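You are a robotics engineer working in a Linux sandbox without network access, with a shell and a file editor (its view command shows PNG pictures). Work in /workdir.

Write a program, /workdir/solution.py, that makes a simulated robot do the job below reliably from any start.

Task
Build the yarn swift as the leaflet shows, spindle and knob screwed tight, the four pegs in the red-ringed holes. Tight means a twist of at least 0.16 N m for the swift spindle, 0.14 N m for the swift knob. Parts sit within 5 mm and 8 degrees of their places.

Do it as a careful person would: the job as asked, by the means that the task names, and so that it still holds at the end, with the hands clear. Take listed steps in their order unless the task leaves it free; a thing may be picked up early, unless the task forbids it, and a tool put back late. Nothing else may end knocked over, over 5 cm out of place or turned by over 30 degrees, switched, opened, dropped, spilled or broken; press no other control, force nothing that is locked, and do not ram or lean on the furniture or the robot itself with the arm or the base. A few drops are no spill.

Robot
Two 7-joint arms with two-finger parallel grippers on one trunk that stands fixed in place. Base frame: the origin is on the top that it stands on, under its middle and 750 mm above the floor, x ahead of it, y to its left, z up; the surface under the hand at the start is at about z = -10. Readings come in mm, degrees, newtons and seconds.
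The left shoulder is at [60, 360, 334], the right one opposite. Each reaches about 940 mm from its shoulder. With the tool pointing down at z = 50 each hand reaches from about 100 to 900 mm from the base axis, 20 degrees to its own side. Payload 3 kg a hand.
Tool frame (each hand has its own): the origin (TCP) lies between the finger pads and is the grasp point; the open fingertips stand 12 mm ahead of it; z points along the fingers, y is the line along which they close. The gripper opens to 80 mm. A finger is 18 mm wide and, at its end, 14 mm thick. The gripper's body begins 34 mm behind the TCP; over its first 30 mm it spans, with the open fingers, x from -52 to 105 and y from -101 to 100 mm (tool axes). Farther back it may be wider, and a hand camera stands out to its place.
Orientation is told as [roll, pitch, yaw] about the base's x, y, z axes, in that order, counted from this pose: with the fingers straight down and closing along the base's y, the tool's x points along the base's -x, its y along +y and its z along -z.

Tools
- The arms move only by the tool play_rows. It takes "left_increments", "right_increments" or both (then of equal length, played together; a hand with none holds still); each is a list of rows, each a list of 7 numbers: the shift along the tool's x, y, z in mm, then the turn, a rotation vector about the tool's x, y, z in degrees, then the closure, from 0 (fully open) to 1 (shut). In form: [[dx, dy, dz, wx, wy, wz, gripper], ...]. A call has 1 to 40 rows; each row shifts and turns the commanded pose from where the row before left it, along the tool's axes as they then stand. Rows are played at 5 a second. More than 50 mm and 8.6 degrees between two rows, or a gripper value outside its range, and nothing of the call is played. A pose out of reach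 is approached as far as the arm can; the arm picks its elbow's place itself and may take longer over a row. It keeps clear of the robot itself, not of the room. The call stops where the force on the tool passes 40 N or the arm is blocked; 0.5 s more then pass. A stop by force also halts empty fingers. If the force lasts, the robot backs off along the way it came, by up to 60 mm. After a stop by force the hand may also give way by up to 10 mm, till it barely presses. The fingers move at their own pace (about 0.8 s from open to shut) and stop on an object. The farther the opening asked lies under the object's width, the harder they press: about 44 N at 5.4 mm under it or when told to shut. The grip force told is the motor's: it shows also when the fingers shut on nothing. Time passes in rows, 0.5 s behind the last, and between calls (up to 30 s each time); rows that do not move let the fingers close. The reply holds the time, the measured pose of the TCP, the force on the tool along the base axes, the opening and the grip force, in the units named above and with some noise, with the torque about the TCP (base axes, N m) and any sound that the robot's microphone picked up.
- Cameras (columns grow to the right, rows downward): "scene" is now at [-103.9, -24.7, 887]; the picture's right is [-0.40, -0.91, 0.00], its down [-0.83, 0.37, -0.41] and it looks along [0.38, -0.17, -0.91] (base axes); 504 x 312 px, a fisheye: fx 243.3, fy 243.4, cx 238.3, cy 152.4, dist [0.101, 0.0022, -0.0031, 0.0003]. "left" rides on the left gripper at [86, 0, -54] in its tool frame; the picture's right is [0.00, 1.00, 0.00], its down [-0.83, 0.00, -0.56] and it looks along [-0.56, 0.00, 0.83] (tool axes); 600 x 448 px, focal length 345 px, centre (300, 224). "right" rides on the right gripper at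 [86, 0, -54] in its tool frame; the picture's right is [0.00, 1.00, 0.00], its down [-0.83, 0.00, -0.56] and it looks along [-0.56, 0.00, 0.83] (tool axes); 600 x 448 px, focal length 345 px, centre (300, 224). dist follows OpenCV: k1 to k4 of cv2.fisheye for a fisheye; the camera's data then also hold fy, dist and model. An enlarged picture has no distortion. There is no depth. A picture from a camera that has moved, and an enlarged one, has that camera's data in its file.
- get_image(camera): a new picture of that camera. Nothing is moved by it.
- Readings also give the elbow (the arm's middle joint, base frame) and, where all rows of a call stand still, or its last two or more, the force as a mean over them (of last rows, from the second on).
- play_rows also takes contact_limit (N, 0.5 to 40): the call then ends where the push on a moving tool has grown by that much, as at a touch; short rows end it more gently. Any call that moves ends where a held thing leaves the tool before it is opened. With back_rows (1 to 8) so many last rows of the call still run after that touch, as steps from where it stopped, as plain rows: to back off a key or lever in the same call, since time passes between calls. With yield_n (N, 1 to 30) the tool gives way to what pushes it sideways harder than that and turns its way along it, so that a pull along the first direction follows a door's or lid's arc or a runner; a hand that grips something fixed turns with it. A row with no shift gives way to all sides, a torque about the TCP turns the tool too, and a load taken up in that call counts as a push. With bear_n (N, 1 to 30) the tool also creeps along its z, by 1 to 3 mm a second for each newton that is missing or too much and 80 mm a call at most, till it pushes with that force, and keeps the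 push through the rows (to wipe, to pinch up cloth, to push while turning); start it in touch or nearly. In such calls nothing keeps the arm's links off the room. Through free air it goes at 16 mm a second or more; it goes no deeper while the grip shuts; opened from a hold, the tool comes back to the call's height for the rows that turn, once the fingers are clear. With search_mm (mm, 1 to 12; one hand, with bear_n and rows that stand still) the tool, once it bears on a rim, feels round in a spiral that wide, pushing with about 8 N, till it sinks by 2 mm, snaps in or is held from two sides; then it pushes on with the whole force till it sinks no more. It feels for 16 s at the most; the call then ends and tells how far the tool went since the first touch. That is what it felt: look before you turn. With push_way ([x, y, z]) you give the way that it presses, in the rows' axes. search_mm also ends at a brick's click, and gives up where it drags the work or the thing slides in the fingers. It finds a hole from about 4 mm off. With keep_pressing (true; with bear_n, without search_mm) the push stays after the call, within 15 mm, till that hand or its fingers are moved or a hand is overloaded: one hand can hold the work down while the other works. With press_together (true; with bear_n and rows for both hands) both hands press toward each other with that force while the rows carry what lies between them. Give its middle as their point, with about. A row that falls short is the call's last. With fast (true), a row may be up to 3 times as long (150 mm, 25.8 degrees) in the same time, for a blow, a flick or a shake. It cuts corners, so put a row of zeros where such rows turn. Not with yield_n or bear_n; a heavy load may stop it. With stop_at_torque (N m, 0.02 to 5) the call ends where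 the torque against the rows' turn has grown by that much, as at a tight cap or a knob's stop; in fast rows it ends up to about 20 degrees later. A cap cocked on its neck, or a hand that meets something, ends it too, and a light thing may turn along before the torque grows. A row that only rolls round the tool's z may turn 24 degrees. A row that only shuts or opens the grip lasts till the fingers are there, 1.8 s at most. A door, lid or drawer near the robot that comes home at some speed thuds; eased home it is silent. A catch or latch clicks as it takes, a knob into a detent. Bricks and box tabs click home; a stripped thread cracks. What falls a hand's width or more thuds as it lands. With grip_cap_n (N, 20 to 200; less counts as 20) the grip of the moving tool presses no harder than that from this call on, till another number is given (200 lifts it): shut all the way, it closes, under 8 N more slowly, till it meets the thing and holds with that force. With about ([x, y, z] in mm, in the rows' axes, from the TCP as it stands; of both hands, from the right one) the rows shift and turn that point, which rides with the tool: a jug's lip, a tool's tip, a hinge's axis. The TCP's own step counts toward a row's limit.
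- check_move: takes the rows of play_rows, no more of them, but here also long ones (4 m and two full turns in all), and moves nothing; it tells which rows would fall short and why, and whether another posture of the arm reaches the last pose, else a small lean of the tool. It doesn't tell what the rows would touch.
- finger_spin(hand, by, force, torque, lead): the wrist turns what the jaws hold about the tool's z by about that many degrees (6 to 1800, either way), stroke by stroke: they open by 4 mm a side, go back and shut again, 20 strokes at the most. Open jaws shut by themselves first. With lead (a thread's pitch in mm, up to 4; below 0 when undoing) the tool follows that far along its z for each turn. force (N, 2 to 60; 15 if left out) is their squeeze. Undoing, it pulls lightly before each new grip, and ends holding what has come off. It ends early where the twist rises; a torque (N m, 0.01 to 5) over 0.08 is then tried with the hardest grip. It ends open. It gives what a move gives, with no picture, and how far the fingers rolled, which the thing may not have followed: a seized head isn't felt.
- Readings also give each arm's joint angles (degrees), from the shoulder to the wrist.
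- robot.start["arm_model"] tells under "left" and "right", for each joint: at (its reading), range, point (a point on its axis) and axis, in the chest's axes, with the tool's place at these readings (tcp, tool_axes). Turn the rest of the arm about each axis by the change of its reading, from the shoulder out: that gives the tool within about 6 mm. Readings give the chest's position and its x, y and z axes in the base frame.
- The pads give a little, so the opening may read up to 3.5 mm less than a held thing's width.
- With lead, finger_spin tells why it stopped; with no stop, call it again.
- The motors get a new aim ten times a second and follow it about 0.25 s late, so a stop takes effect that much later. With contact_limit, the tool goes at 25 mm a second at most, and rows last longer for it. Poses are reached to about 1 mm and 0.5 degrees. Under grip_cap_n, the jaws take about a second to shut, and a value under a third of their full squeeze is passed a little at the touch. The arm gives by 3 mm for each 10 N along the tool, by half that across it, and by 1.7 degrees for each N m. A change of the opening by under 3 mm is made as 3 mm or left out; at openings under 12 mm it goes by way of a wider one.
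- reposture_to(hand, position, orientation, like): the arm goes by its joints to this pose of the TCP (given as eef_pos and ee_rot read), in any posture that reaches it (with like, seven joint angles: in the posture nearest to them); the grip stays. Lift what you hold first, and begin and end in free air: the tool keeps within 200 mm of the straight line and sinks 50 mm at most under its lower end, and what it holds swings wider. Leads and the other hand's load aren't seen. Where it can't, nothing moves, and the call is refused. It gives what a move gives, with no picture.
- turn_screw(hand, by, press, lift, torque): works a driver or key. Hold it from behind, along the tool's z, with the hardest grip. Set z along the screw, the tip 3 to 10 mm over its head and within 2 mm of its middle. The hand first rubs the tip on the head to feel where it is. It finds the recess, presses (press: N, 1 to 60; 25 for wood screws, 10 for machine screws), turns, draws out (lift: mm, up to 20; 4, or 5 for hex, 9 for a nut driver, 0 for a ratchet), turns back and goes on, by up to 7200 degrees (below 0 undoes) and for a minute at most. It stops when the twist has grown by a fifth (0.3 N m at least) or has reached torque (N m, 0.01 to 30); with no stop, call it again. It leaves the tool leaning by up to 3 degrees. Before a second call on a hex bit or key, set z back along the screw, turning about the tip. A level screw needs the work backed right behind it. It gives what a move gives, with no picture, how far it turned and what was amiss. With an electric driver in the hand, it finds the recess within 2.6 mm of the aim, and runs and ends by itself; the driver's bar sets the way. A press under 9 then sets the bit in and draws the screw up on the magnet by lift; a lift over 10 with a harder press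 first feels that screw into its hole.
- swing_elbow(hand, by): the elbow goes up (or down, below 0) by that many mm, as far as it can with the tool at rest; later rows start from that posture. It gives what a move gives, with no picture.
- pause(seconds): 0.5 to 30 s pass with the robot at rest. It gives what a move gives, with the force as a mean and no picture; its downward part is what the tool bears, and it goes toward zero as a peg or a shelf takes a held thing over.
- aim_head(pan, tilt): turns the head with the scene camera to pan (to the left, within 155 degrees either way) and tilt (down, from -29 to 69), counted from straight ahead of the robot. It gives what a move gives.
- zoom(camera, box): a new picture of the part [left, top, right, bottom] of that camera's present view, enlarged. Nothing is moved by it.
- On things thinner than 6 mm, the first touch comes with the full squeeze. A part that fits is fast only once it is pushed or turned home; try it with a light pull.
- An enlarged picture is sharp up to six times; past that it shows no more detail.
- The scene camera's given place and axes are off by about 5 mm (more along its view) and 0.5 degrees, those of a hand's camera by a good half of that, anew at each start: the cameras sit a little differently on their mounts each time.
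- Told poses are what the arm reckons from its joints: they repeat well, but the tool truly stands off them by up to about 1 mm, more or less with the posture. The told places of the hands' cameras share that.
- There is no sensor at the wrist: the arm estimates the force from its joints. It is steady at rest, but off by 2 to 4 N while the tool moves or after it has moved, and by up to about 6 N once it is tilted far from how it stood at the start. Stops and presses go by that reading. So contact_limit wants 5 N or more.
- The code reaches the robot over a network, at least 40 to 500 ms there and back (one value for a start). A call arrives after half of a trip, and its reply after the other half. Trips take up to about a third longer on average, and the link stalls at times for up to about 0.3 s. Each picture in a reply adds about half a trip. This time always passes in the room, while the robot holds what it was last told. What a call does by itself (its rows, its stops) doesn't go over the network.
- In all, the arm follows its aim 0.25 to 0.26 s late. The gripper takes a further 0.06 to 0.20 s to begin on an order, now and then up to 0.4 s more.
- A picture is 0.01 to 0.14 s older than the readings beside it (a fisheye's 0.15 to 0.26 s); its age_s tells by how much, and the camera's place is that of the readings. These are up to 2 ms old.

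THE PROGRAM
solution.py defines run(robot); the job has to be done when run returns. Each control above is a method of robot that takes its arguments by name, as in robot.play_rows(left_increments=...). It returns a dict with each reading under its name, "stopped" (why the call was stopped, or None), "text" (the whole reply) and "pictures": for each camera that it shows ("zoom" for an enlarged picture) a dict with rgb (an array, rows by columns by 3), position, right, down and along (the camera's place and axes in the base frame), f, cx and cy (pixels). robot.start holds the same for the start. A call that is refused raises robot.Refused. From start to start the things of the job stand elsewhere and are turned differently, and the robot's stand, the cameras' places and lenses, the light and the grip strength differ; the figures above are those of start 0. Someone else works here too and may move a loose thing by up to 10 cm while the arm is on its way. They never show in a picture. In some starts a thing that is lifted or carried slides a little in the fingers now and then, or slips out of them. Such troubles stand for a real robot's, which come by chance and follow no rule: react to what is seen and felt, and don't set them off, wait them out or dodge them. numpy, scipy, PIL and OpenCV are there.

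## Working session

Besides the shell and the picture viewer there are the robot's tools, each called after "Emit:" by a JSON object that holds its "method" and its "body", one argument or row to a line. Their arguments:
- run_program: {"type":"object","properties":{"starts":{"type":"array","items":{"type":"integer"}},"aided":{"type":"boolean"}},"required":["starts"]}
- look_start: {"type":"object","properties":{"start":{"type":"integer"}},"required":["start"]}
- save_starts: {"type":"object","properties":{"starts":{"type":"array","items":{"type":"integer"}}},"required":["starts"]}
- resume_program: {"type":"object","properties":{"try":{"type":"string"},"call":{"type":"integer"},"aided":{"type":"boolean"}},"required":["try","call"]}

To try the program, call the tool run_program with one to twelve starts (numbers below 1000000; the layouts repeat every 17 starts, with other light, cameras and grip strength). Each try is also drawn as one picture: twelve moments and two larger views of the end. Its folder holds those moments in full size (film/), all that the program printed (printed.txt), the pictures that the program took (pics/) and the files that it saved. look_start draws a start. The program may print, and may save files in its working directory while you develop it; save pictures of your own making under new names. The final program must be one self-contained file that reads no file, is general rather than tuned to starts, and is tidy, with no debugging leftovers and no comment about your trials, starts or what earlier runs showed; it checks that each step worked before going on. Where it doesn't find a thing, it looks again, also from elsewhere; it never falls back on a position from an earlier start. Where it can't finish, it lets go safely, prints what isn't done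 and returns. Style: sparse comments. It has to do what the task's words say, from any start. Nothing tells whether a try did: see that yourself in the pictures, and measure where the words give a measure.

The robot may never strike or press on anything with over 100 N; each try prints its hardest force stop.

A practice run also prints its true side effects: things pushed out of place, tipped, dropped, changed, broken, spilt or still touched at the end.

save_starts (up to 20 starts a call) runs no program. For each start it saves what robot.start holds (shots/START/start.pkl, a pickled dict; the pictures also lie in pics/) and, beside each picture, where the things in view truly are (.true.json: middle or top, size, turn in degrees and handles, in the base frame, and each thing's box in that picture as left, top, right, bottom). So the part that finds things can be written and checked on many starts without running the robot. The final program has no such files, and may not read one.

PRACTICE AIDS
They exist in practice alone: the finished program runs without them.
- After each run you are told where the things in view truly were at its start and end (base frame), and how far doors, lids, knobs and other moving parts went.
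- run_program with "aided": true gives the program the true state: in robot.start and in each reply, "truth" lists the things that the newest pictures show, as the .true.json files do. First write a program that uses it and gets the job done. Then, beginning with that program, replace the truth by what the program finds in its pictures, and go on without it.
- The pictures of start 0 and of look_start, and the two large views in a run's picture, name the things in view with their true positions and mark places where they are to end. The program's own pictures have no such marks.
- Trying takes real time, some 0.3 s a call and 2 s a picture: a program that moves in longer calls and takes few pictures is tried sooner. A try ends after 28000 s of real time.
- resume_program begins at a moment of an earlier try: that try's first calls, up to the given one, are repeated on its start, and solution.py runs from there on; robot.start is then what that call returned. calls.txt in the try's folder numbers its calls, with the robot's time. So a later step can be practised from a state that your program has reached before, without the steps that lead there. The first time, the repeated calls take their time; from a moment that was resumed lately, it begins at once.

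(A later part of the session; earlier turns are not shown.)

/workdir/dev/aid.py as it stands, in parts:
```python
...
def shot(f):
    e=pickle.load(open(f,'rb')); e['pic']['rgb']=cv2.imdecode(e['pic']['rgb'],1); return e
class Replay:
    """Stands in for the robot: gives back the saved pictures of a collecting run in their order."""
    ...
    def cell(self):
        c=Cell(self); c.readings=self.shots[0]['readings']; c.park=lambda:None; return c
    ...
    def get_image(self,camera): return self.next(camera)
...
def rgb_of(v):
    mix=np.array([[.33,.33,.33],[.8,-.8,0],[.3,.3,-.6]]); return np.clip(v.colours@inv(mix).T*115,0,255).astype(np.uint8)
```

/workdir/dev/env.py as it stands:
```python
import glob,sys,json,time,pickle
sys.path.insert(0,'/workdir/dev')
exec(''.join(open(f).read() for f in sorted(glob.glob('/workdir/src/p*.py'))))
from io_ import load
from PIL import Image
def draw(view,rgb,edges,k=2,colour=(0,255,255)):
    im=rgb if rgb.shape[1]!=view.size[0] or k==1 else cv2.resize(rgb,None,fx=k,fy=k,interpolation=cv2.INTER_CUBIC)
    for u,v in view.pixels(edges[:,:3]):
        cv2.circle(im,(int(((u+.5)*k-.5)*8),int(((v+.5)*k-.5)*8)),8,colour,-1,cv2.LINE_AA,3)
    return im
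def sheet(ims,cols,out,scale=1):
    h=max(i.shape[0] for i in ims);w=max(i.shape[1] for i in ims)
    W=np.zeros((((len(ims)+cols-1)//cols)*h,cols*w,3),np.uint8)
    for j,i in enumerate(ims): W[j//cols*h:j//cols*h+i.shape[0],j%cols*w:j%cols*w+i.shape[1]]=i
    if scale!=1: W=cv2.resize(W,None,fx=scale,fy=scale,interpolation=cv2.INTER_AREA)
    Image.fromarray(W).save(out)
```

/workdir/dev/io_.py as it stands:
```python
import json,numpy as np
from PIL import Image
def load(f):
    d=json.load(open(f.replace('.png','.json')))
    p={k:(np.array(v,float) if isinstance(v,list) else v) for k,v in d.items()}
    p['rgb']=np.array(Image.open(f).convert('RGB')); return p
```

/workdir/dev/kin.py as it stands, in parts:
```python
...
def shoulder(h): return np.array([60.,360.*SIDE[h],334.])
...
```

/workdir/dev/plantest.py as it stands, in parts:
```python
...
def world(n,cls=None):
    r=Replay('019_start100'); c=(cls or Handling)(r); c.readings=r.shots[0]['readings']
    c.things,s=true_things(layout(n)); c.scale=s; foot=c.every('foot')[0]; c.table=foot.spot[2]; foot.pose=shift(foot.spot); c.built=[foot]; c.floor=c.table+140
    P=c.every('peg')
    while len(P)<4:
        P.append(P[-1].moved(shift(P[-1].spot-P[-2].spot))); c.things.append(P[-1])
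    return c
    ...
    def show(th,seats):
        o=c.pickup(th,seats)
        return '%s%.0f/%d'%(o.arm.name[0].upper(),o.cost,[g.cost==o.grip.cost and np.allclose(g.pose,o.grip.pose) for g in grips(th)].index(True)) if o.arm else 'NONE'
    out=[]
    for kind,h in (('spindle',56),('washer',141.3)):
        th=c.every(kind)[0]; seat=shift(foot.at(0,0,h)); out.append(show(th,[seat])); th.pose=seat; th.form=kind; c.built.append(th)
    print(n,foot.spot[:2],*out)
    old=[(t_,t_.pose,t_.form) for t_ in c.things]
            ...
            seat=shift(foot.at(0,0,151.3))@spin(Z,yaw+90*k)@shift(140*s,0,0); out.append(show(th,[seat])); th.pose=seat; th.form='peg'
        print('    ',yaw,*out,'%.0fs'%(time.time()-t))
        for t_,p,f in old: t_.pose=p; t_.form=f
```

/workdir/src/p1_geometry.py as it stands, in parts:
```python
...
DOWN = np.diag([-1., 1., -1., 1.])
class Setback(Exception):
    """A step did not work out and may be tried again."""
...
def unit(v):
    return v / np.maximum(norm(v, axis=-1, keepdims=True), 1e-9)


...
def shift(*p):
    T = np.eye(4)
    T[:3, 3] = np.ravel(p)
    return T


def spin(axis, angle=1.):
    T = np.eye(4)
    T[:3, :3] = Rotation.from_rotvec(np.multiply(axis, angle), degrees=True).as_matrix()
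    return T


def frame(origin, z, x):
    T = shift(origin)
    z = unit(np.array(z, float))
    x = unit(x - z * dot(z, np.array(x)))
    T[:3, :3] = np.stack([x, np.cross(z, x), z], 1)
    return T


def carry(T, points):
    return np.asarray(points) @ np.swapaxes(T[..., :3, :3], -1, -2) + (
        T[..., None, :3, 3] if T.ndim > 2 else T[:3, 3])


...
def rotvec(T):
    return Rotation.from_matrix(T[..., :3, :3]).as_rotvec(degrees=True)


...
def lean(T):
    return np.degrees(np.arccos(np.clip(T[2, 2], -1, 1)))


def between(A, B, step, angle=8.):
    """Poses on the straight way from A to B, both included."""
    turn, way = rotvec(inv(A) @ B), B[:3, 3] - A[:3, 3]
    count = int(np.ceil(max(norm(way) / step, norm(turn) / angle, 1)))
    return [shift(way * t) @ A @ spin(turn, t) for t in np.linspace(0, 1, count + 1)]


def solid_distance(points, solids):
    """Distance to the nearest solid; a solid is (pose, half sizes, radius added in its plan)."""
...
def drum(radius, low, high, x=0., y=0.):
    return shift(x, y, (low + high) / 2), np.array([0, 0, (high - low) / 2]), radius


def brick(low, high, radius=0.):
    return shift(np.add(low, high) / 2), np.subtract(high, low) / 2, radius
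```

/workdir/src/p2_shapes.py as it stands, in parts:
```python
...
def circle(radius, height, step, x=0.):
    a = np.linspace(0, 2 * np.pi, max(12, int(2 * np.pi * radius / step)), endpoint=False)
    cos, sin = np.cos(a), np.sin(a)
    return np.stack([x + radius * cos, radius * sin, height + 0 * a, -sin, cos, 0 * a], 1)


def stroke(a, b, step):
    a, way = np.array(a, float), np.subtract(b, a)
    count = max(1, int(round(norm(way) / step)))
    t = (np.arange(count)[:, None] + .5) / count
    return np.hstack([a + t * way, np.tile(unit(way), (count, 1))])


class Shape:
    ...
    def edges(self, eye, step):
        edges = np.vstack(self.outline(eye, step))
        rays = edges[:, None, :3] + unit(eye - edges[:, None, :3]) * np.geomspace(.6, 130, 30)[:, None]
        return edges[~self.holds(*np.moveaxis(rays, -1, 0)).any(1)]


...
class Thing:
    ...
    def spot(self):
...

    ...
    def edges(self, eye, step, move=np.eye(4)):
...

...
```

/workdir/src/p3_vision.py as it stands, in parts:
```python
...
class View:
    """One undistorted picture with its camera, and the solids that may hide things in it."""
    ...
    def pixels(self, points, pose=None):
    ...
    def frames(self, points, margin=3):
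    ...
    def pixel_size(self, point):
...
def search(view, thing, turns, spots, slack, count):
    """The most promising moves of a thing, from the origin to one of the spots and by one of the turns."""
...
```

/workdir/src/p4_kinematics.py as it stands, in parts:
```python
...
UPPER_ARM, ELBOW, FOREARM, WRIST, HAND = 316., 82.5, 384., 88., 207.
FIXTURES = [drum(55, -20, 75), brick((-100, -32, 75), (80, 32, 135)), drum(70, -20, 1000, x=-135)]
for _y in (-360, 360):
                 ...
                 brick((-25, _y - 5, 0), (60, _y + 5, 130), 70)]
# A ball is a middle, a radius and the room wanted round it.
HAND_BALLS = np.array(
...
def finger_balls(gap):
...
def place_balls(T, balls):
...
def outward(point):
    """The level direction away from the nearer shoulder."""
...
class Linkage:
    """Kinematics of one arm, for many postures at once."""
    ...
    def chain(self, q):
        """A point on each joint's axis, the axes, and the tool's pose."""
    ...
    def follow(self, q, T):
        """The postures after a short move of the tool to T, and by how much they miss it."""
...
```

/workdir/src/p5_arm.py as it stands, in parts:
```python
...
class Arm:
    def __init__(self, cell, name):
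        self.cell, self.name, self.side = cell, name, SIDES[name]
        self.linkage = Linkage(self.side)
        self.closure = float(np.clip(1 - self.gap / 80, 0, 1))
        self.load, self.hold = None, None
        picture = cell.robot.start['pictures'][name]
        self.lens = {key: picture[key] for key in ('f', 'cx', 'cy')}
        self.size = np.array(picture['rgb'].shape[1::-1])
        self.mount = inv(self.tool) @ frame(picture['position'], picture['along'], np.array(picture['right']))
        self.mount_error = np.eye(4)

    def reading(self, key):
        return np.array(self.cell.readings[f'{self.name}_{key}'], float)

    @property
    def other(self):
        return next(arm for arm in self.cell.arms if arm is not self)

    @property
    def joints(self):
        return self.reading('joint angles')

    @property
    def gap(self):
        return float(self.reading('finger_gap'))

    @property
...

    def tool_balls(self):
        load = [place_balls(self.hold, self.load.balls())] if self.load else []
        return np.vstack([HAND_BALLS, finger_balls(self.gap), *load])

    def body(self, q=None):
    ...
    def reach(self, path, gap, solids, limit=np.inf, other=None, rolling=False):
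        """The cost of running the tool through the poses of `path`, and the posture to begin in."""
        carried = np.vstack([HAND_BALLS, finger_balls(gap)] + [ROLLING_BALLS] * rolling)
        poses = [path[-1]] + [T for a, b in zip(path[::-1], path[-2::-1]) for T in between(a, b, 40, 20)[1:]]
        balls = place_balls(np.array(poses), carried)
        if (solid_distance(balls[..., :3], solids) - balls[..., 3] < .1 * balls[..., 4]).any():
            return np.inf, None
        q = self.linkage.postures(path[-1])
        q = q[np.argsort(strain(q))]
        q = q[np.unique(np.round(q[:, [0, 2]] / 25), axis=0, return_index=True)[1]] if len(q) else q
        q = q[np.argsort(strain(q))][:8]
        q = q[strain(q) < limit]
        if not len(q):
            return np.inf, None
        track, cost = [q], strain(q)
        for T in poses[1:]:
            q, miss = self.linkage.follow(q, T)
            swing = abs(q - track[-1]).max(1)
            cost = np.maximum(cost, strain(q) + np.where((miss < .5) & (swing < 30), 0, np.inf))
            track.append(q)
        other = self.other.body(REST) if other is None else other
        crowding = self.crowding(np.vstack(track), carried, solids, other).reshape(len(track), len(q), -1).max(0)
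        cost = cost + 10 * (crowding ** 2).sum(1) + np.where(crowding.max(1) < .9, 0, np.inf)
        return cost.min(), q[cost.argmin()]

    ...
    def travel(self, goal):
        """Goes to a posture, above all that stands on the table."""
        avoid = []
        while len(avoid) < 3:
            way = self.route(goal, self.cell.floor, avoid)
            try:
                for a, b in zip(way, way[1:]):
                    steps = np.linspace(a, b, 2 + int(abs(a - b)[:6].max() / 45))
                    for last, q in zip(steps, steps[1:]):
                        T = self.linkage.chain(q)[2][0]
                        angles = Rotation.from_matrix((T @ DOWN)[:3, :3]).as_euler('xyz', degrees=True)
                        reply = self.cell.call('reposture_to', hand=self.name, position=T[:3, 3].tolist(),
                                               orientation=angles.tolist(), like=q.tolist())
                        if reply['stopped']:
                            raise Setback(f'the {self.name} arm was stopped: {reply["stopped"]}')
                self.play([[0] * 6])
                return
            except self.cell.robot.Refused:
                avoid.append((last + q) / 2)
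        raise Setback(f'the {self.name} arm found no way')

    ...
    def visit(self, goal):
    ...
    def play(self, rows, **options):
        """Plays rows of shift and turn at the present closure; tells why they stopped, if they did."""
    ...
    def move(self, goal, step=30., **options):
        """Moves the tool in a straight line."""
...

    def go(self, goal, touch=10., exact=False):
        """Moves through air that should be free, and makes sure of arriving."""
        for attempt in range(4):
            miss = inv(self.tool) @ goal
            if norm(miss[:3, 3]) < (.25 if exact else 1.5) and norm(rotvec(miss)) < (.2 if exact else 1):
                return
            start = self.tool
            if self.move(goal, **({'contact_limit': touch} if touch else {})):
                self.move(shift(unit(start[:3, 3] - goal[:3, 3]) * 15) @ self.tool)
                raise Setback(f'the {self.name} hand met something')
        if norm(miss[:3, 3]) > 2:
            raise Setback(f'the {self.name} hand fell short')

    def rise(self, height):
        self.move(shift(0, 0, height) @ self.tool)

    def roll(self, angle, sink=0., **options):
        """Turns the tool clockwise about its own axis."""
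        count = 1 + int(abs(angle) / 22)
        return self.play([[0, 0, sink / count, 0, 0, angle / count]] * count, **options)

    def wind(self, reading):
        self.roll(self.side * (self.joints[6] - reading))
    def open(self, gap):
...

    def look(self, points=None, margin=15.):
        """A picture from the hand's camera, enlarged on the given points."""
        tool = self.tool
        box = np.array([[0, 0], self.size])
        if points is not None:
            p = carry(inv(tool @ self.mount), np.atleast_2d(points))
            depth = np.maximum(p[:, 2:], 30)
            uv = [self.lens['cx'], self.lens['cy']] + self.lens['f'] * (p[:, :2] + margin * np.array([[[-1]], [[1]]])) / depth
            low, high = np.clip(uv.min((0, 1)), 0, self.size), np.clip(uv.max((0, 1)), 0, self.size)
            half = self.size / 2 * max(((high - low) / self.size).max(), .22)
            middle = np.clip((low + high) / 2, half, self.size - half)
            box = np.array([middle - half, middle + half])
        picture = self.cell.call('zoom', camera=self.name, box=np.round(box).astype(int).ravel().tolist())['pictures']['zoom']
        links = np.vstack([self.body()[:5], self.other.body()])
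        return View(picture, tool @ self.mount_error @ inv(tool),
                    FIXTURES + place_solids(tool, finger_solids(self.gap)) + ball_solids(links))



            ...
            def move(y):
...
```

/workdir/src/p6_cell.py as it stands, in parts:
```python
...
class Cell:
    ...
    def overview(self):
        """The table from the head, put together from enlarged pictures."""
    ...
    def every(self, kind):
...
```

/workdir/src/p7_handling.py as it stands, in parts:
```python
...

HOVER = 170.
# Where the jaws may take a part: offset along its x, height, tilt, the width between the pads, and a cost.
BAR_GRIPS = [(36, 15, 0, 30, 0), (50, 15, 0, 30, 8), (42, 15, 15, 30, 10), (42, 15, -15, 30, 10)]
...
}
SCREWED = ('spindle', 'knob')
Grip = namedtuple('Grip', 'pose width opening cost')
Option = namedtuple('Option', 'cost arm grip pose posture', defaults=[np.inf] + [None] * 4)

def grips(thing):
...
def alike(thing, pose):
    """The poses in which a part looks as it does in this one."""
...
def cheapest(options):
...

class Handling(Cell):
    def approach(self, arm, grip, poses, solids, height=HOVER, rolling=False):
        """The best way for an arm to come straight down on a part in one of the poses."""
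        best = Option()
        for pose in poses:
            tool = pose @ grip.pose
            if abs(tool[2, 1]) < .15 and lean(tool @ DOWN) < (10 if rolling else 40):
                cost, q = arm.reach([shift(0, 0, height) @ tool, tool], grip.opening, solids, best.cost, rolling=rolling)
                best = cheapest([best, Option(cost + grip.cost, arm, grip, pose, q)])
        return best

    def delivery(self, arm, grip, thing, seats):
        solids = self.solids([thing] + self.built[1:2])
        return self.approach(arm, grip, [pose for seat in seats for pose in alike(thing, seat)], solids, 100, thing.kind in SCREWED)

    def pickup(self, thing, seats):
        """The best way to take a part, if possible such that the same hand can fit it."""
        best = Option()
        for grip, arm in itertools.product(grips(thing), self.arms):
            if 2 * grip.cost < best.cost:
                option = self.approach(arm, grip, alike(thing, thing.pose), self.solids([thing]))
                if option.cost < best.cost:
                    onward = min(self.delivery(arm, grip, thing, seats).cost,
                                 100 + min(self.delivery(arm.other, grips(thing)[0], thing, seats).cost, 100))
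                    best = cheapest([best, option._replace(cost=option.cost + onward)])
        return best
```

Emit:
{"method": "run_program", "body": {
  "starts": [111],
  "aided": true
}}

```text
start 111: the program ran to its end; ended at 109 s after 78 calls; force stops 0; side effects: none; picture: runs/021_start111/film.png
truly, at the start (base frame, mm): limestone swift foot middle [505.0, 81.0, 25.0], turned 179.0 degrees; brass washer middle [394.0, -140.0, 16.0], turned -83.0 degrees; dark swift arm middle [530.0, 217.0, 1.0], turned -1.0 degrees; pale swift arm middle [444.0, 388.0, 1.0], turned 20.0 degrees; skein peg middle [172.0, -148.0, 52.0], turned -91.0 degrees; skein peg middle [170.0, -197.0, 52.0], turned -91.0 degrees; skein peg middle [169.0, -246.0, 52.0], turned -91.0 degrees; skein peg middle [168.0, -295.0, 52.0], turned -91.0 degrees; swift spindle middle [245.0, -28.0, 8.0], turned 0.0 degrees; swift knob middle [231.0, 125.0, 8.0], turned 145.0 degrees; leaflet middle [629.0, -290.0, 132.0], turned -87.0 degrees; washer block middle [394.0, -140.0, 6.0], turned -83.0 degrees
truly, at the end (base frame, mm): limestone swift foot middle [505.0, 81.0, 25.0], turned 179.0 degrees; brass washer middle [394.0, -140.0, 16.0], turned -83.0 degrees; dark swift arm middle [530.0, 217.0, 1.0], turned -1.0 degrees; pale swift arm middle [444.0, 388.0, 1.0], turned 20.0 degrees; skein peg middle [172.0, -148.0, 52.0], turned -91.0 degrees; skein peg middle [170.0, -197.0, 52.0], turned -91.0 degrees; skein peg middle [169.0, -246.0, 52.0], turned -91.0 degrees; skein peg middle [168.0, -295.0, 52.0], turned -91.0 degrees; swift spindle middle [245.0, -28.0, 8.0], turned 0.0 degrees; swift knob middle [231.0, 125.0, 8.0], turned 145.0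 degrees; washer block middle [394.0, -140.0, 6.0], turned -83.0 degrees; peg block middle [170.0, -222.0, 1.0], turned -91.0 degrees; leaflet middle [629.0, -290.0, 132.0], turned -87.0 degrees
no clear postu
0 60 90 my touch row 1 left hand would fall short: row 1, 2, 3, 4, 5, 6, 7, 8, 9, 10, 11, 12, 13, 14, 15, 16, 17, 18, 19, 20, 21, 22, 23, 24, 25, 26, 27, 28, 29, 30, 31, 32, 33 (row 1: the arm would meet the robot's body; s
0 160 45 my touch row 20 left hand would fall short: row 20, 21, 22, 23, 24, 25, 26, 27, 28, 29, 30, 31, 32, 33 (row 20: the arm would meet the other arm; short by 4.0 mm and 0.0 degrees; no clear posture reaches the last pos
0 160 90 my touch row 23 left hand would fall short: row 1, 2, 3, 4, 5, 6, 7, 8, 9, 10, 11, 12, 13, 14, 15, 16, 17, 18, 19, 20, 21, 22, 23, 24, 25, 26, 27, 28, 29, 30, 31, 32, 33 (row 1: the arm would meet the robot's body; s
0 260 45 my touch row 20 left hand would fall short: row 19, 20, 21, 22, 23, 24, 25, 26, 27, 28, 29, 30, 31, 32, 33 (row 19: the arm would meet the other arm; short by 8.0 mm and 0.0 degrees; no clear posture reaches the last
0 260 90 my touch row 1 left hand would fall short: row 1, 2, 3, 4, 5, 6, 7, 8, 9, 10, 11, 12, 13, 14, 15, 16, 17, 18, 19, 20, 21, 22, 23, 24, 25, 26, 27, 28, 29, 30, 31, 32, 33 (row 1: the arm would meet the robot's body; s
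90 60 45 my touch row 20 left hand would fall short: row 16, 17, 18, 19, 20, 21, 22, 23, 24, 25, 26, 27, 28, 29, 30, 31, 32, 33 (row 16: the arm would meet the robot's body; short by 5.0 mm and 0.0 degrees; no clear posture r
90 60 90 my touch row 1 left hand would fall short: row 19, 20, 21, 22, 23, 24, 25, 26, 27, 28, 29, 30, 31, 32, 33 (row 19: the arm would meet the robot's body; short by 5.0 mm and 0.0 degrees; no clear posture reaches the l
90 160 45 my touch row 21 left hand would fall short: row 21, 22, 23, 24, 25, 26, 27, 28, 29, 30, 31, 32, 33 (row 21: the arm would meet the other arm; short by 6.0 mm and 0.0 degrees; no clear posture reaches the last pose fr
90 160 90 my touch row 21 left hand would fall short: row 22, 23, 24, 25, 26, 27, 28, 29, 30, 31, 32, 33 (row 22: the arm would meet the other arm; short by 6.0 mm and 0.0 degrees; no clear posture reaches the last pose from h
90 260 45 my touch row 21 left hand would fall short: row 20, 21, 22, 23, 24, 25, 26, 27, 28, 29, 30, 31, 32, 33 (row 20: the arm would meet the other arm; short by 8.0 mm and 0.0 degrees; no clear posture reaches the last pos
90 260 90 my touch row 1 left hand would fall short: row 17, 18, 19, 20, 21, 22, 23, 24, 25, 26, 27, 28, 29, 30, 31, 32, 33 (row 17: the arm would meet the other arm; short by 4.0 mm and 0.0 degrees; no clear posture reaches
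```

```bash
cd /workdir && head -4 runs/021_start111/printed.txt | sed -E 's/([0-9]+, ){5,}//g' | cut -c1-700; cat > /tmp/t1.py <<'E'
exec(open('/workdir/dev/env.py').read()); exec(open('/workdir/dev/aid.py').read())
r=Replay('021_start111'); c=r.cell(); v=c.overview(); im=rgb_of(v).copy()
for a in c.arms:
    for b in a.body()[:2]:
        u,w=v.pixels(b[:3]); cv2.circle(im,(int(u),int(w)),int(b[3]/v.pixel_size(b[:3])),(0,200,255),1)
f=np.array(Image.open(sorted(glob.glob('/workdir/runs/021_start111/film/*'))[2]).convert('RGB'))
sheet([cv2.resize(im,None,fx=.6,fy=.6),f],2,'/tmp/o.png',.9)
E
python3 /tmp/t1.py
```

```text
-9.804395611331685 0.9830132583267714 [504.4  81.   -9.8] [ 1.7 -0.  -3.3] [array([ 2.4,  0.2, -3.1,  2.8,  2.7, -3. ]), array([ 0. ,  0.9, -1.5, -1.5,  1.9, -0.6])]
[{'name': 'limestone swift foot', 'centre': [505.0, 81.0, 25.0], 'size': [167.0, 167.0, 69.0], 'yaw': 179.0, 'tilt': 0, 'foot_top_z': [-10.0, 59.0]}]
{'stopped': None, 'text': "left hand would fall short: row 33 (row 15: the arm would meet the robot's body; short by 7.0 mm and 0.0 degrees; no clear posture reaches the last pose from here)", 'left hand would fall short': "row 33 (row 15: the arm would meet the robot's body; short by 7.0 mm and 0.0 degrees; no clear posture reaches the last pose from here)"}
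0 60 45 my touch row 18 left hand would fall short: row 33 (row 15: the arm would meet the robot's body; short by 7.0 mm and 0.0 degrees; no clear postu
```

View /tmp/o.png

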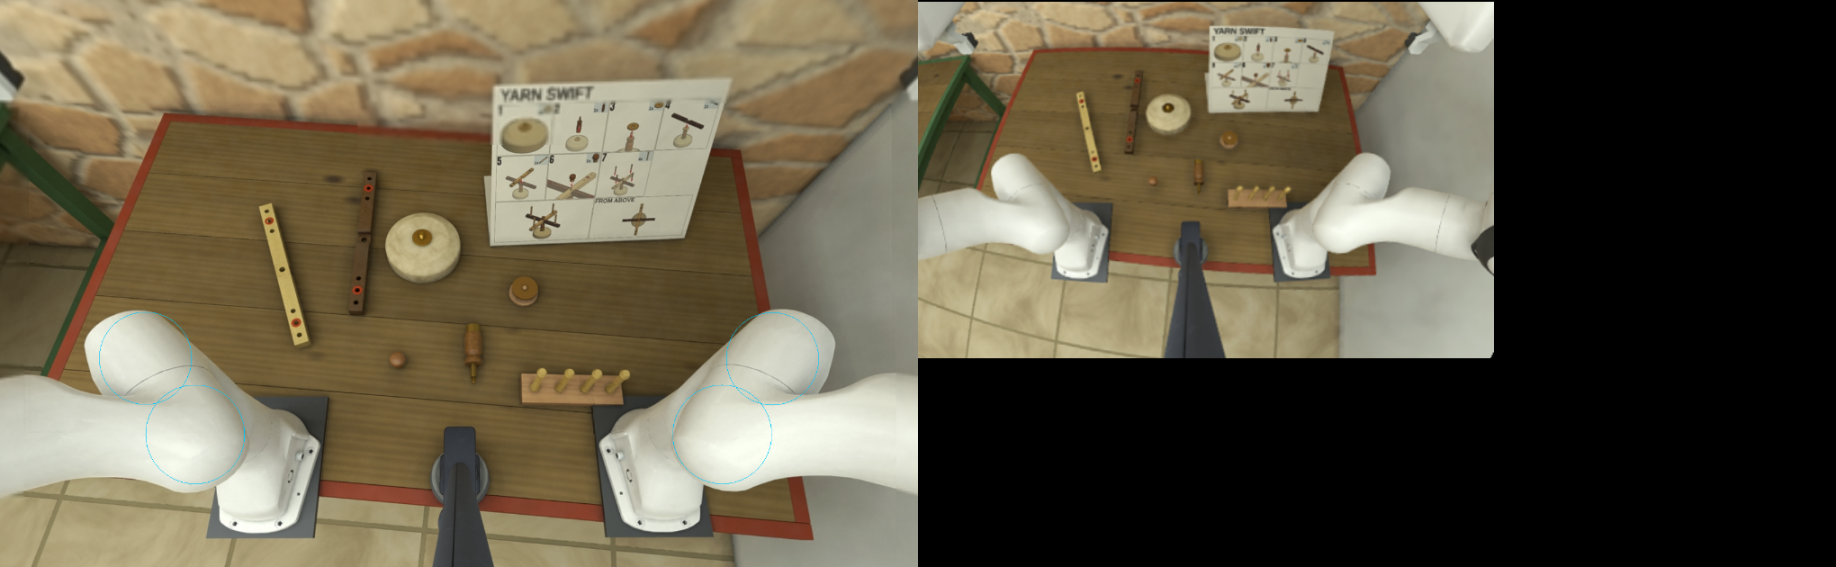

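```bash
cd /workdir && python3 - <<'E'
p='/workdir/src/p4_kinematics.py'; s=open(p).read()
a=s.index("FIXTURES = ["); b=s.index("# A ball is")
s=s[:a]+'''FIXTURES = [drum(70, -20, 85), brick((-100, -32, 75), (80, 32, 150), 15), drum(85, -20, 1000, x=-135)]
for _y in (-360, 360):
    FIXTURES += [brick((-100, _y - 95, -20), (150, _y + 95, 5)), drum(68, 0, 400, 60, _y),
                 brick((-25, _y - 2, 0), (60, _y + 2, 145), 95)]
'''+s[b:]
open(p,'w').write(s)
p='/workdir/src/p5_arm.py'; s=open(p).read()
s=s.replace("        self.load, self.hold = None, None\n","        self.load, self.hold, self.width = None, None, 0.\n        self.trail, self.barred = [], []\n")
s=s.replace("        return cost.min(), q[cost.argmin()]","        return cost.min() + 40 * sum(near(T, old, 60, 20) for T in path for old in self.barred), q[cost.argmin()]")
s=s.replace('''        avoid = []
        while len(avoid) < 3:
''','''        self.retreat()
        self.barred.append(self.linkage.chain(goal)[2][0])
        avoid = []
        while len(avoid) < 3:
''')
s=s.replace('''                self.play([[0] * 6])
                return
''','''                self.barred.pop()
                self.play([[0] * 6])
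                return
''')
a=s.index("    def go("); b=s.index("    def roll(")
s=s[:a]+'''    def go(self, goal, touch=10., exact=False):
        """Moves through air that should be free, and makes sure of arriving."""
        for _ in range(3):
            if near(self.tool, goal, *((.2, .15) if exact else (1.5, 1))):
                return
            start = self.tool
            if self.move(goal, contact_limit=touch):
                self.move(shift(unit(start[:3, 3] - goal[:3, 3]) * 10) @ self.tool)
                break
        if not near(self.tool, goal, 2, 1.5):
            self.barred.append(goal)
            raise Setback(f'the {self.name} hand did not get through')

    def rise(self, height):
        self.move(shift(0, 0, height) @ self.tool)

    def retreat(self):
        """Goes back through the points that were marked on the way in."""
        while self.trail:
            self.move(shift(self.trail.pop() - self.tool[:3, 3]) @ self.tool, 15)

'''+s[b:]
s=s.replace('''    def look(self''','''    def faces(self, point):
        p = carry(inv(self.tool @ self.mount), point)
        return (abs(p[:2]) < .9 * p[2] * self.size / 2 / self.lens['f']).all()

    def look(self''')
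s=s.replace('''    def tool_balls(self):''','''    @property
    def gripping(self):
        return self.closure == 1 and self.gap > 4

    def tool_balls(self):''')
open(p,'w').write(s)
p='/workdir/src/p1_geometry.py'; s=open(p).read()
s=s.replace('''def between(''','''def near(A, B, distance, angle):
    return norm(A[:3, 3] - B[:3, 3]) < distance and norm(rotvec(inv(A) @ B)) < angle


def between(''')
open(p,'w').write(s)

p='/workdir/src/p7_handling.py'; s=open(p).read()
s=s[:s.index('class Handling')]
s=s.replace("HOVER = 170.\n","").replace("'cost arm grip pose posture', defaults=[np.inf] + [None] * 4","'cost arm grip pose path posture', defaults=[np.inf] + [None] * 5")
s+='''def paths(point, low, high):
    """Ways down to a point, as offsets from it, with their costs: straight, or slanting in under a shoulder."""
    out = outward(point)
    return [([high * Z, low * Z], 0), ([.6 * high * out + .75 * high * Z, low * Z], 8),
            ([.8 * high * out + (low + 15) * Z, low * Z], 16)]


class Handling(Cell):
    def approach(self, arm, grip, thing, poses, ways, solids):
        """The best way for an arm to come down on a part in one of the poses."""
        best = Option()
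        for (path, extra), pose in itertools.product(ways, poses):
            tool, extra = pose @ grip.pose, extra + grip.cost
            if extra >= best.cost or abs(tool[2, 1]) > .15 or lean(tool @ DOWN) > 40:
                continue
            balls = place_balls(pose, thing.balls())
            if (solid_distance(balls[:, :3] + np.linspace(*path, 6)[:, None], solids) > balls[:, 3]).all():
                poses = [shift(offset) @ tool for offset in path] + [tool]
                cost, q = arm.reach(poses, grip.opening, solids, best.cost - extra)
                best = cheapest([best, Option(cost + extra, arm, grip, pose, path, q)])
        return best

    def delivery(self, arm, grip, thing, seat):
        """The best way for an arm that has this grip on a part to bring it to its seat."""
        solids, extra = self.solids([thing] + self.every('spindle')), 0
        if thing.kind in SCREWED:
            axial = grips(thing)[0]
            extra = min(arm.reach([pose @ axial.pose], axial.opening, solids, rolling=True)[0] for pose in alike(thing, seat)[::4])
            if extra == np.inf or lean(grip.pose @ DOWN) > 35:
                return Option()
        ways = paths(seat[:3, 3], SIGHT[thing.kind], 100)
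        option = self.approach(arm, grip, thing, alike(thing, seat), ways, solids)
        return option._replace(cost=option.cost + 2 * extra)

    def pickup(self, thing, seat):
        """The best way to take a part, if possible such that the same hand can fit it."""
        best, top = Option(), max(thing.edges(thing.spot + 1e3 * Z, 4)[:, 2])
        for grip, arm in itertools.product(grips(thing), self.arms):
            if 2 * grip.cost < best.cost:
                ways = paths(thing.spot, max(top - (thing.pose @ grip.pose)[2, 3], 6) + 21, 170)
                option = self.approach(arm, grip, thing, alike(thing, thing.pose), ways, self.solids([thing]))
                if option.cost < best.cost:
                    onward = self.delivery(arm, grip, thing, seat).cost
                    if onward > DETOUR:
                        onward = DETOUR + min(self.delivery(arm.other, grips(thing)[0], thing, seat).cost, DETOUR)
                    best = cheapest([best, option._replace(cost=option.cost + onward)])
        return best
'''
s=s.replace("SCREWED = ('spindle', 'knob')\n","""# How far over its seat a held part leaves that seat in the camera's sight.
SIGHT = {'spindle': 55, 'washer': 80, 'dark arm': 60, 'pale arm': 60, 'knob': 32, 'peg': 42}
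SCREWED = ('spindle', 'knob')
DETOUR = 120.
""")
open(p,'w').write(s)
p='/workdir/dev/plantest.py'; s=open(p).read()
s=s.replace("019_start100","021_start111").replace("[seat]","seat").replace("('spindle',56)","('spindle',60)")
s=s.replace("    print(n,foot.spot[:2],*out)","    print(n,foot.spot[:2],*out,end='')").replace("print('    ',yaw,*out,'%.0fs'%(time.time()-t))","print(' |',*out,end='' if yaw<60 else ' %.0fs\\n'%(time.time()-t))")
s=s.replace("'%s%.0f/%d'%(","('%s%.0f/%d'%(").replace(".index(True)) if",".index(True))).replace('/0','') if")
open(p,'w').write(s)
E
(python3 dev/plantest.py 0 1 2 3 4 5 6 7 8 > /tmp/a.txt 2>&1 & python3 dev/plantest.py 9 10 11 12 13 14 15 16 > /tmp/b.txt 2>&1; wait); cat /tmp/a.txt /tmp/b.txt
```

```text
0 [281.  -1.] NONE R5 | R3 L2 R6 L27/2 L7 L7 L27/2 | R3 L2 R6 L3 L19 L8 L26/2 | R4 L2 R6 L3 L9 L21 L27/2 11s
1 [408. 264.] L125/1 L2 | L16 L33 R12 R36/2 L8 R29/1 L3 | L16 L33 NONE R36/2 L25/2 L23/2 L3 | L15 L33 R5 L38/2 R23 L3 L6 8s
2 [361.  22.] NONE L4 | R4 L1 L33/2 L11 L12 L39/2 NONE | R4 L1 L37/2 L17 L15 L39/2 NONE | R4 L1 L33/2 L11 L14 L39/2 NONE 5s
3 [357. 127.] R126/1 R3 | R5 L3 L6 NONE L8 L21 L4 | R4 L4 L6 NONE L27/2 L4 L9 | R4 L3 L8 NONE L31/2 L4 L6 8s
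4 [198. 162.] L145/4 R3 | L35/2 L28/2 NONE L40/2 R48/2 R24/1 L3 | L127 L241 NONE NONE R250 L20 L3 | L44/2 L26/2 NONE R5 L242 L3 L3 11s
5 [386. 263.] L126/1 R3 | NONE L2 R24/2 L8 R24/2 R31/2 L3 | NONE L1 NONE L7 R24/2 L25/2 L3 | NONE L2 R12 L7 R24/2 L19 L3 6s
6 [ 259. -221.] R130/1 R60/1 | L3 NONE R125 R31/1 R27/1 R139/1 R38/3 | R241 NONE R125 R30/1 R27/1 R256/1 R19/1 | L3 NONE R125 R30/1 R39/3 R256/1 R9 12s
7 [171.  53.] L138/4 R3 | L4 L2 R5 NONE L49/2 L7 L23/2 | R3 L2 R5 L43 L58/2 L9 L22/2 | L2 L2 R5 L22/1 L27/2 L4 L22/2 9s
8 [325.  18.] L126/1 R2 | R3 L1 L8 L5 L2 L11 L29/2 | L2 L2 L11 L2 L12 L11 L29/2 | R3 L2 L8 L2 L8 L14 L29/2 10s
9 [505.  81.] L124/1 R2 | L10 L1 R5 L3 L3 L8 NONE | L10 L1 R5 L3 L2 L8 NONE | L10 L1 R5 L3 L3 L8 NONE 6s
10 [225. 212.] L127/1 R3 | L43/2 R11 R7 L45/1 R26/2 R43/2 L3 | L122 L270/2 R28/2 R9 L242 L38/1 L3 | L122 L249 R7 R9 L242 L19 L3 11s
11 [168. 168.] L139/4 R3 | NONE L40/2 L132 NONE R287/3 R40/1 L3 | NONE L251 L129 L68/2 R251 L25/1 L3 | NONE L40/2 L129 R5 L242 L6 L3 10s
12 [311.  92.] L125/1 R2 | R35/1 L2 R32/2 L12 L21/1 L15 L5 | R35/2 L2 R5 L3 R29/1 L3 L13 | R34/2 L1 L9 NONE L35/1 L3 L19 8s
13 [387. 166.] R125/1 L2 | L4 L2 L4 L2 L3 L20/2 L3 | L3 L1 L4 L3 L20/2 L4 L9 | L3 L3 L6 L2 R21/1 L3 L4 9s
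14 [408. -63.] R124/1 L3 | L4 R4 NONE L7 L21/2 L23/2 L30/2 | L3 R3 L31/2 L8 L22/2 L23/2 L30/2 | L4 R3 L31/2 L15 L25/2 L23/2 L30/2 13s
15 [357. 243.] L138/4 R3 | L10 L20 NONE L16 L9 R31/1 L3 | L11 L17 NONE L16 R19 L21/2 L3 | L16 L16 R39/2 L15 R19 L3 L3 9s
16 [351. 133.] R125/1 L3 | L4 L2 R40/2 L4 L8 L19/1 L3 | L4 L2 L16 L2 L22/1 L3 L11 | L5 L26 NONE L2 R26/1 L3 L15 10s
```

```bash
cd /workdir && tail -3 runs/021_start111/calls.txt; cat > solution.py <<'E'
exec(open('/workdir/dev/env.py').read()); exec(open('/workdir/dev/aid.py').read())
import re
def run(robot):
    st=dict(robot.start); st['pictures']={n:robot.get_image(camera=n)['pictures'][n] for n in SIDES}; st.update({k:v for k,v in robot.pause(seconds=.5).items() if k!='pictures'}); robot.start=st
    c=Cell(robot); L,R=c.arms; L.open(40); out=[]
    def probe(B,d,tag,n=34):
        T=L.tool; A=shift(n*6*d)@B; M=shift(0,0,260-A[2,3])@A; M[0,3]=max(M[0,3],260)
        P=[T,M,A]+[shift(-6*i*d)@A for i in range(1,n+1)]
        rows=[[*(inv(a)@b)[:3,3],*rotvec(inv(a)@b),L.closure] for a,b in zip(P,P[1:])]
        t=robot.check_move(left_increments=[[float(v) for v in row] for row in rows])['text']
        m=re.search(r'\(row (\d+): ([^;]*); short by ([\d.]+) mm',t)
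        q=L.joints[None]; k=int(m[1]) if m else len(rows)
        S=shift(float(m[3])*d)@P[k] if m and k>2 else P[k]
        for a,b in zip(P[:k],P[1:k]+[S]):
            for U in between(a,b,30,15)[1:]: q=L.linkage.follow(q,U)[0]
        out.append((tag,k,m[2] if m else None,S,q[0],d))
    for roll in (0,90,180):
        cost,q=L.reach([shift(330,-90,280)@spin(Z,45+roll)@DOWN],40,c.solids()); L.visit(q)
        for tilt,z in ((0,15),(0,55),(0,90),(25,15),(25,85)):
            for bearing in (0,25,50,70):
                d=spin(Z,bearing)[:3,0]
                probe(shift(np.array([60,-360,z])+60*d)@spin(Z,bearing)@spin(Y,tilt)@spin(Z,roll)@DOWN,d,('base',roll,tilt,z,bearing),30)
            for y in (-210,-170,-100,0,100):
                probe(shift(20,y,z)@spin(Y,tilt)@spin(Z,roll)@DOWN,X,('mast',roll,tilt,z,y),37)
    pickle.dump(out,open('probe.pkl','wb'))
E
```

```text
76 108.5 s check_move
77 108.7 s check_move
78 108.9 s check_move
```

Emit:
{"method": "resume_program", "body": {
  "try": "021_start111",
  "call": 16,
  "aided": true
}}

```text
start 111: the program ran to its end; ended at 65 s after 146 calls; force stops 0; side effects: none; picture: runs/022_start111/film.png
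truly, at the start (base frame, mm): limestone swift foot middle [505.0, 81.0, 25.0], turned 179.0 degrees; brass washer middle [394.0, -140.0, 16.0], turned -83.0 degrees; dark swift arm middle [530.0, 217.0, 1.0], turned -1.0 degrees; pale swift arm middle [444.0, 388.0, 1.0], turned 20.0 degrees; skein peg middle [172.0, -148.0, 52.0], turned -91.0 degrees; skein peg middle [170.0, -197.0, 52.0], turned -91.0 degrees; skein peg middle [169.0, -246.0, 52.0], turned -91.0 degrees; skein peg middle [168.0, -295.0, 52.0], turned -91.0 degrees; swift spindle middle [245.0, -28.0, 8.0], turned 0.0 degrees; swift knob middle [231.0, 125.0, 8.0], turned 145.0 degrees; leaflet middle [629.0, -290.0, 132.0], turned -87.0 degrees; washer block middle [394.0, -140.0, 6.0], turned -83.0 degrees
truly, at the end (base frame, mm): limestone swift foot middle [505.0, 81.0, 25.0], turned 179.0 degrees; brass washer middle [394.0, -140.0, 16.0], turned -83.0 degrees; dark swift arm middle [530.0, 217.0, 1.0], turned -1.0 degrees; pale swift arm middle [444.0, 388.0, 1.0], turned 20.0 degrees; skein peg middle [172.0, -148.0, 52.0], turned -91.0 degrees; skein peg middle [170.0, -197.0, 52.0], turned -91.0 degrees; skein peg middle [169.0, -246.0, 52.0], turned -91.0 degrees; skein peg middle [168.0, -295.0, 52.0], turned -91.0 degrees; swift spindle middle [245.0, -28.0, 8.0], turned 0.0 degrees; swift knob middle [231.0, 125.0, 8.0], turned 145.0 degrees; washer block middle [394.0, -140.0, 6.0], turned -83.0 degrees; peg block middle [170.0, -222.0, 1.0], turned -91.0 degrees; leaflet middle [629.0, -290.0, 132.0], turned -87.0 degrees
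```

```bash
cd /workdir && cat > /tmp/t6.py <<'E'
exec(open('/workdir/dev/env.py').read())
O=pickle.load(open('/workdir/runs/022_start111/probe.pkl','rb')); K=Linkage(1)
print(set(o[2] for o in O))
last=None
for tag,k,why,S,q,d in O:
    if tag[1:4]!=last: print('\n',tag[1:4],end=' '); last=tag[1:4]
    r=norm(S[:2,3]-[60,-360]) if tag[0]=='base' else S[0,3]
    links,tool=K.balls(q); B=np.vstack([links[0,2:],place_balls(S,np.vstack([HAND_BALLS,finger_balls(40)]))])
    cl=solid_distance(B[:,:3],FIXTURES)-B[:,3]
    print('|' if tag[4]==-210 else '', '-' if k<3 else '%.0f%s(%.0f:%d)'%(r,'' if not why else 'b' if 'body' in why else 'o' if 'other' in why else '?',cl.min(),cl.argmin()),end='')
E
python3 /tmp/t6.py
```

```text
{None, 'joint 7 at its end (1 is at the shoulder)', "the arm would meet the robot's body", 'the arm would meet the other arm'}

 (0, 0, 15)  210b(1:24) 213b(3:24) 214b(3:24) -| 168b(11:8) 131b(12:8) 73b(-39:21) 142b(-39:24) 67b(-39:9)
 (0, 0, 55)  211b(2:24) 213b(3:24) 214b(3:24) -| 168b(11:8) 130b(12:8) 66b(-49:20) 124b(-64:24) 48b(-49:8)
 (0, 0, 90)  203b(-6:24) 206b(-4:24) 208b(-2:24) -| 168b(11:8) 130b(12:8) 56b(-26:20) 116b(-29:24) 29b(-26:8)
 (0, 25, 15)  170b(-6:24) 173b(-4:24) 175b(-3:24) 175b(-16:7)| 146b(12:8) 108b(13:8) 42b(-32:21) 88b(-56:24) 43b(-32:9)
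 (0, 25, 85)  148o(-1:24) 139o(-10:24) 136o(-13:24) 137o(-12:24)| 146b(12:8) 108b(13:8) 20(-36:20) 69b(-28:31) 20(-36:8)
 (90, 0, 15)  203b(6:20) 205b(7:20) 205b(6:20) 205b(6:20)| 168b(2:24) 139b(6:24) 43b(-12:22) 143b(-39:21) 145b(23:24)
 (90, 0, 55)  203b(6:20) 205b(7:20) 206b(7:20) 204b(5:20)| 168b(2:24) 139b(6:24) 50b(-2:22) 129b(-56:20) -
 (90, 0, 90)  203b(6:20) 205b(7:20) 206b(7:20) 204b(5:20)| 165b(-0:24) 129b(0:24) 56b(-1:22) 112b(-29:35) 166b(32:20)
 (90, 25, 15)  175b(9:20) 177b(10:20) 177b(9:20) 176b(-23:7)| 139b(-2:24) 107b(2:24) 20(-9:22) 104b(-51:21) 102b(5:24)
 (90, 25, 85)  161b(8:20) 163b(8:20) 163b(8:20) 162b(7:20)| 139b(-2:24) 105b(1:24) 20(-2:22) 76b(-42:34) 102b(5:24)
 (180, 0, 15)  154o(4:22) 156b(5:22) 158b(6:22) 157b(5:22)| 172b(15:20) 130b(12:20) 67b(-39:9) 85b(-53:27) 67b(-39:21)
 (180, 0, 55)  161o(11:22) 156b(5:22) 158b(6:22) 157b(5:22)| 171b(14:20) 131b(12:20) 56b(-49:8) 76b(-50:22) 49b(-49:20)
 (180, 0, 90)  165o(17:22) 156b(7:22) 158b(9:22) 157b(7:22)| 170b(13:20) 130b(12:20) 48b(-26:8) 64b(-28:31) 30b(-26:20)
 (180, 25, 15)  128b(9:22) 131b(9:30) 133b(8:33) 132b(-23:7)| 146b(12:20) 108b(13:20) 42b(-32:9) 60b(-35:22) 44b(-32:21)
 (180, 25, 85)  129b(13:22) 131b(14:22) 133b(15:22) 132b(14:22)| 146b(12:20) 108b(13:20) 20(-36:8) 40b(-36:12) 20(-36:20)
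```

```bash
cd /workdir && python3 - <<'E'
s=open('solution.py').read()
s=s[:s.index("    for roll in (0,90,180):")]+'''    cost,q=L.reach([shift(330,0,280)@DOWN],40,c.solids()); L.visit(q)
    for z in (110,150,200,260,330,400,470,540):
        probe(shift(-80,0,z)@DOWN,X,z,37); o=out[-1]; print(z,o[1],o[2],o[3][0,3].round())
    cam=frame((130,330,640),np.array([-60,0,330])-(130,330,640),np.array([-1.,.5,0]))
    for eye in ((330,250,500),(380,200,450)):
      for sg in (1,-1):
        cam=frame(eye,np.array([-60,0,380])-eye,sg*np.array([-.5,1,0]))
        cost,q=L.reach([cam@inv(L.mount)],40,c.solids())
        if cost<np.inf:
            L.visit(q); v=L.look(); im=rgb_of(v).copy()
            for x in (-150,-100,-50,0,50):
                im=draw(v,im,stroke((x,0,-25),(x,0,925),50),1)
            Image.fromarray(im).resize((1200,896)).save('mast.png'); return
'''
open('solution.py','w').write(s)
E
```

```text
(no output)
```

Emit:
{"method": "resume_program", "body": {
  "try": "021_start111",
  "call": 16,
  "aided": true
}}

```text
start 111: the program ran to its end; ended at 29 s after 20 calls; force stops 0; side effects: none; picture: runs/023_start111/film.png
truly, at the start (base frame, mm): limestone swift foot middle [505.0, 81.0, 25.0], turned 179.0 degrees; brass washer middle [394.0, -140.0, 16.0], turned -83.0 degrees; dark swift arm middle [530.0, 217.0, 1.0], turned -1.0 degrees; pale swift arm middle [444.0, 388.0, 1.0], turned 20.0 degrees; skein peg middle [172.0, -148.0, 52.0], turned -91.0 degrees; skein peg middle [170.0, -197.0, 52.0], turned -91.0 degrees; skein peg middle [169.0, -246.0, 52.0], turned -91.0 degrees; skein peg middle [168.0, -295.0, 52.0], turned -91.0 degrees; swift spindle middle [245.0, -28.0, 8.0], turned 0.0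 degrees; swift knob middle [231.0, 125.0, 8.0], turned 145.0 degrees; leaflet middle [629.0, -290.0, 132.0], turned -87.0 degrees; washer block middle [394.0, -140.0, 6.0], turned -83.0 degrees
truly, at the end (base frame, mm): limestone swift foot middle [505.0, 81.0, 25.0], turned 179.0 degrees; brass washer middle [394.0, -140.0, 16.0], turned -83.0 degrees; dark swift arm middle [530.0, 217.0, 1.0], turned -1.0 degrees; pale swift arm middle [444.0, 388.0, 1.0], turned 20.0 degrees; skein peg middle [172.0, -148.0, 52.0], turned -91.0 degrees; skein peg middle [170.0, -197.0, 52.0], turned -91.0 degrees; skein peg middle [169.0, -246.0, 52.0], turned -91.0 degrees; skein peg middle [168.0, -295.0, 52.0], turned -91.0 degrees; swift spindle middle [245.0, -28.0, 8.0], turned 0.0 degrees; swift knob middle [231.0, 125.0, 8.0], turned 145.0 degrees
110 8 the arm would meet the robot's body 111.0
150 10 the arm would meet the robot's body 102.0
200 11 the arm would meet the robot's body 91.0
260 14 the arm would meet the robot's body 78.0
330 16 the arm would meet the robot's body 62.0
400 19 the arm would meet the robot's body 47.0
470 21 the arm would meet the robot's body 32.0
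540 24 the arm would meet the robot's body 16.0
```

```bash
cd /workdir && cat > /tmp/t7.py <<'E'
exec(open('/workdir/dev/env.py').read()); exec(open('/workdir/dev/aid.py').read())
ims=[]
F=[shot(f)['pic'] for f in sorted(glob.glob('/workdir/runs/02[01]_*/d/*.pkl')) if shot(f)['args']['camera']!='scene']
for d in glob.glob('/workdir/shots/*/start.pkl'):
    P=pickle.load(open(d,'rb'))['pictures']; F+=[P['left'],P['right']]
for p in F:
    v=View(p); pts=np.array([[0,0,60.],[60,0,135],[-10,0,150]])
    if v.frames(pts,10).all() and (carry(inv(v.pose),pts)[:,2]>0).all():
        im=p['rgb'].copy(); im=draw(v,im,stroke((0,0,0),(-200,0,900),15),1); im=draw(v,im,stroke((0,0,135),(80,0,135),10),1,(255,0,0)); ims.append(im)
print(len(ims)); sheet(ims[:3],3,'/tmp/o.png',.8)
E
python3 /tmp/t7.py
```

```text
0Traceback (most recent call last):
  File "/tmp/t7.py", line 10, in <module>
    print(len(ims)); sheet(ims[:3],3,'/tmp/o.png',.8)
                     ~~~~~^^^^^^^^^^^^^^^^^^^^^^^^^^^
  File "<string>", line 12, in sheet
ValueError: max() iterable argument is empty
```

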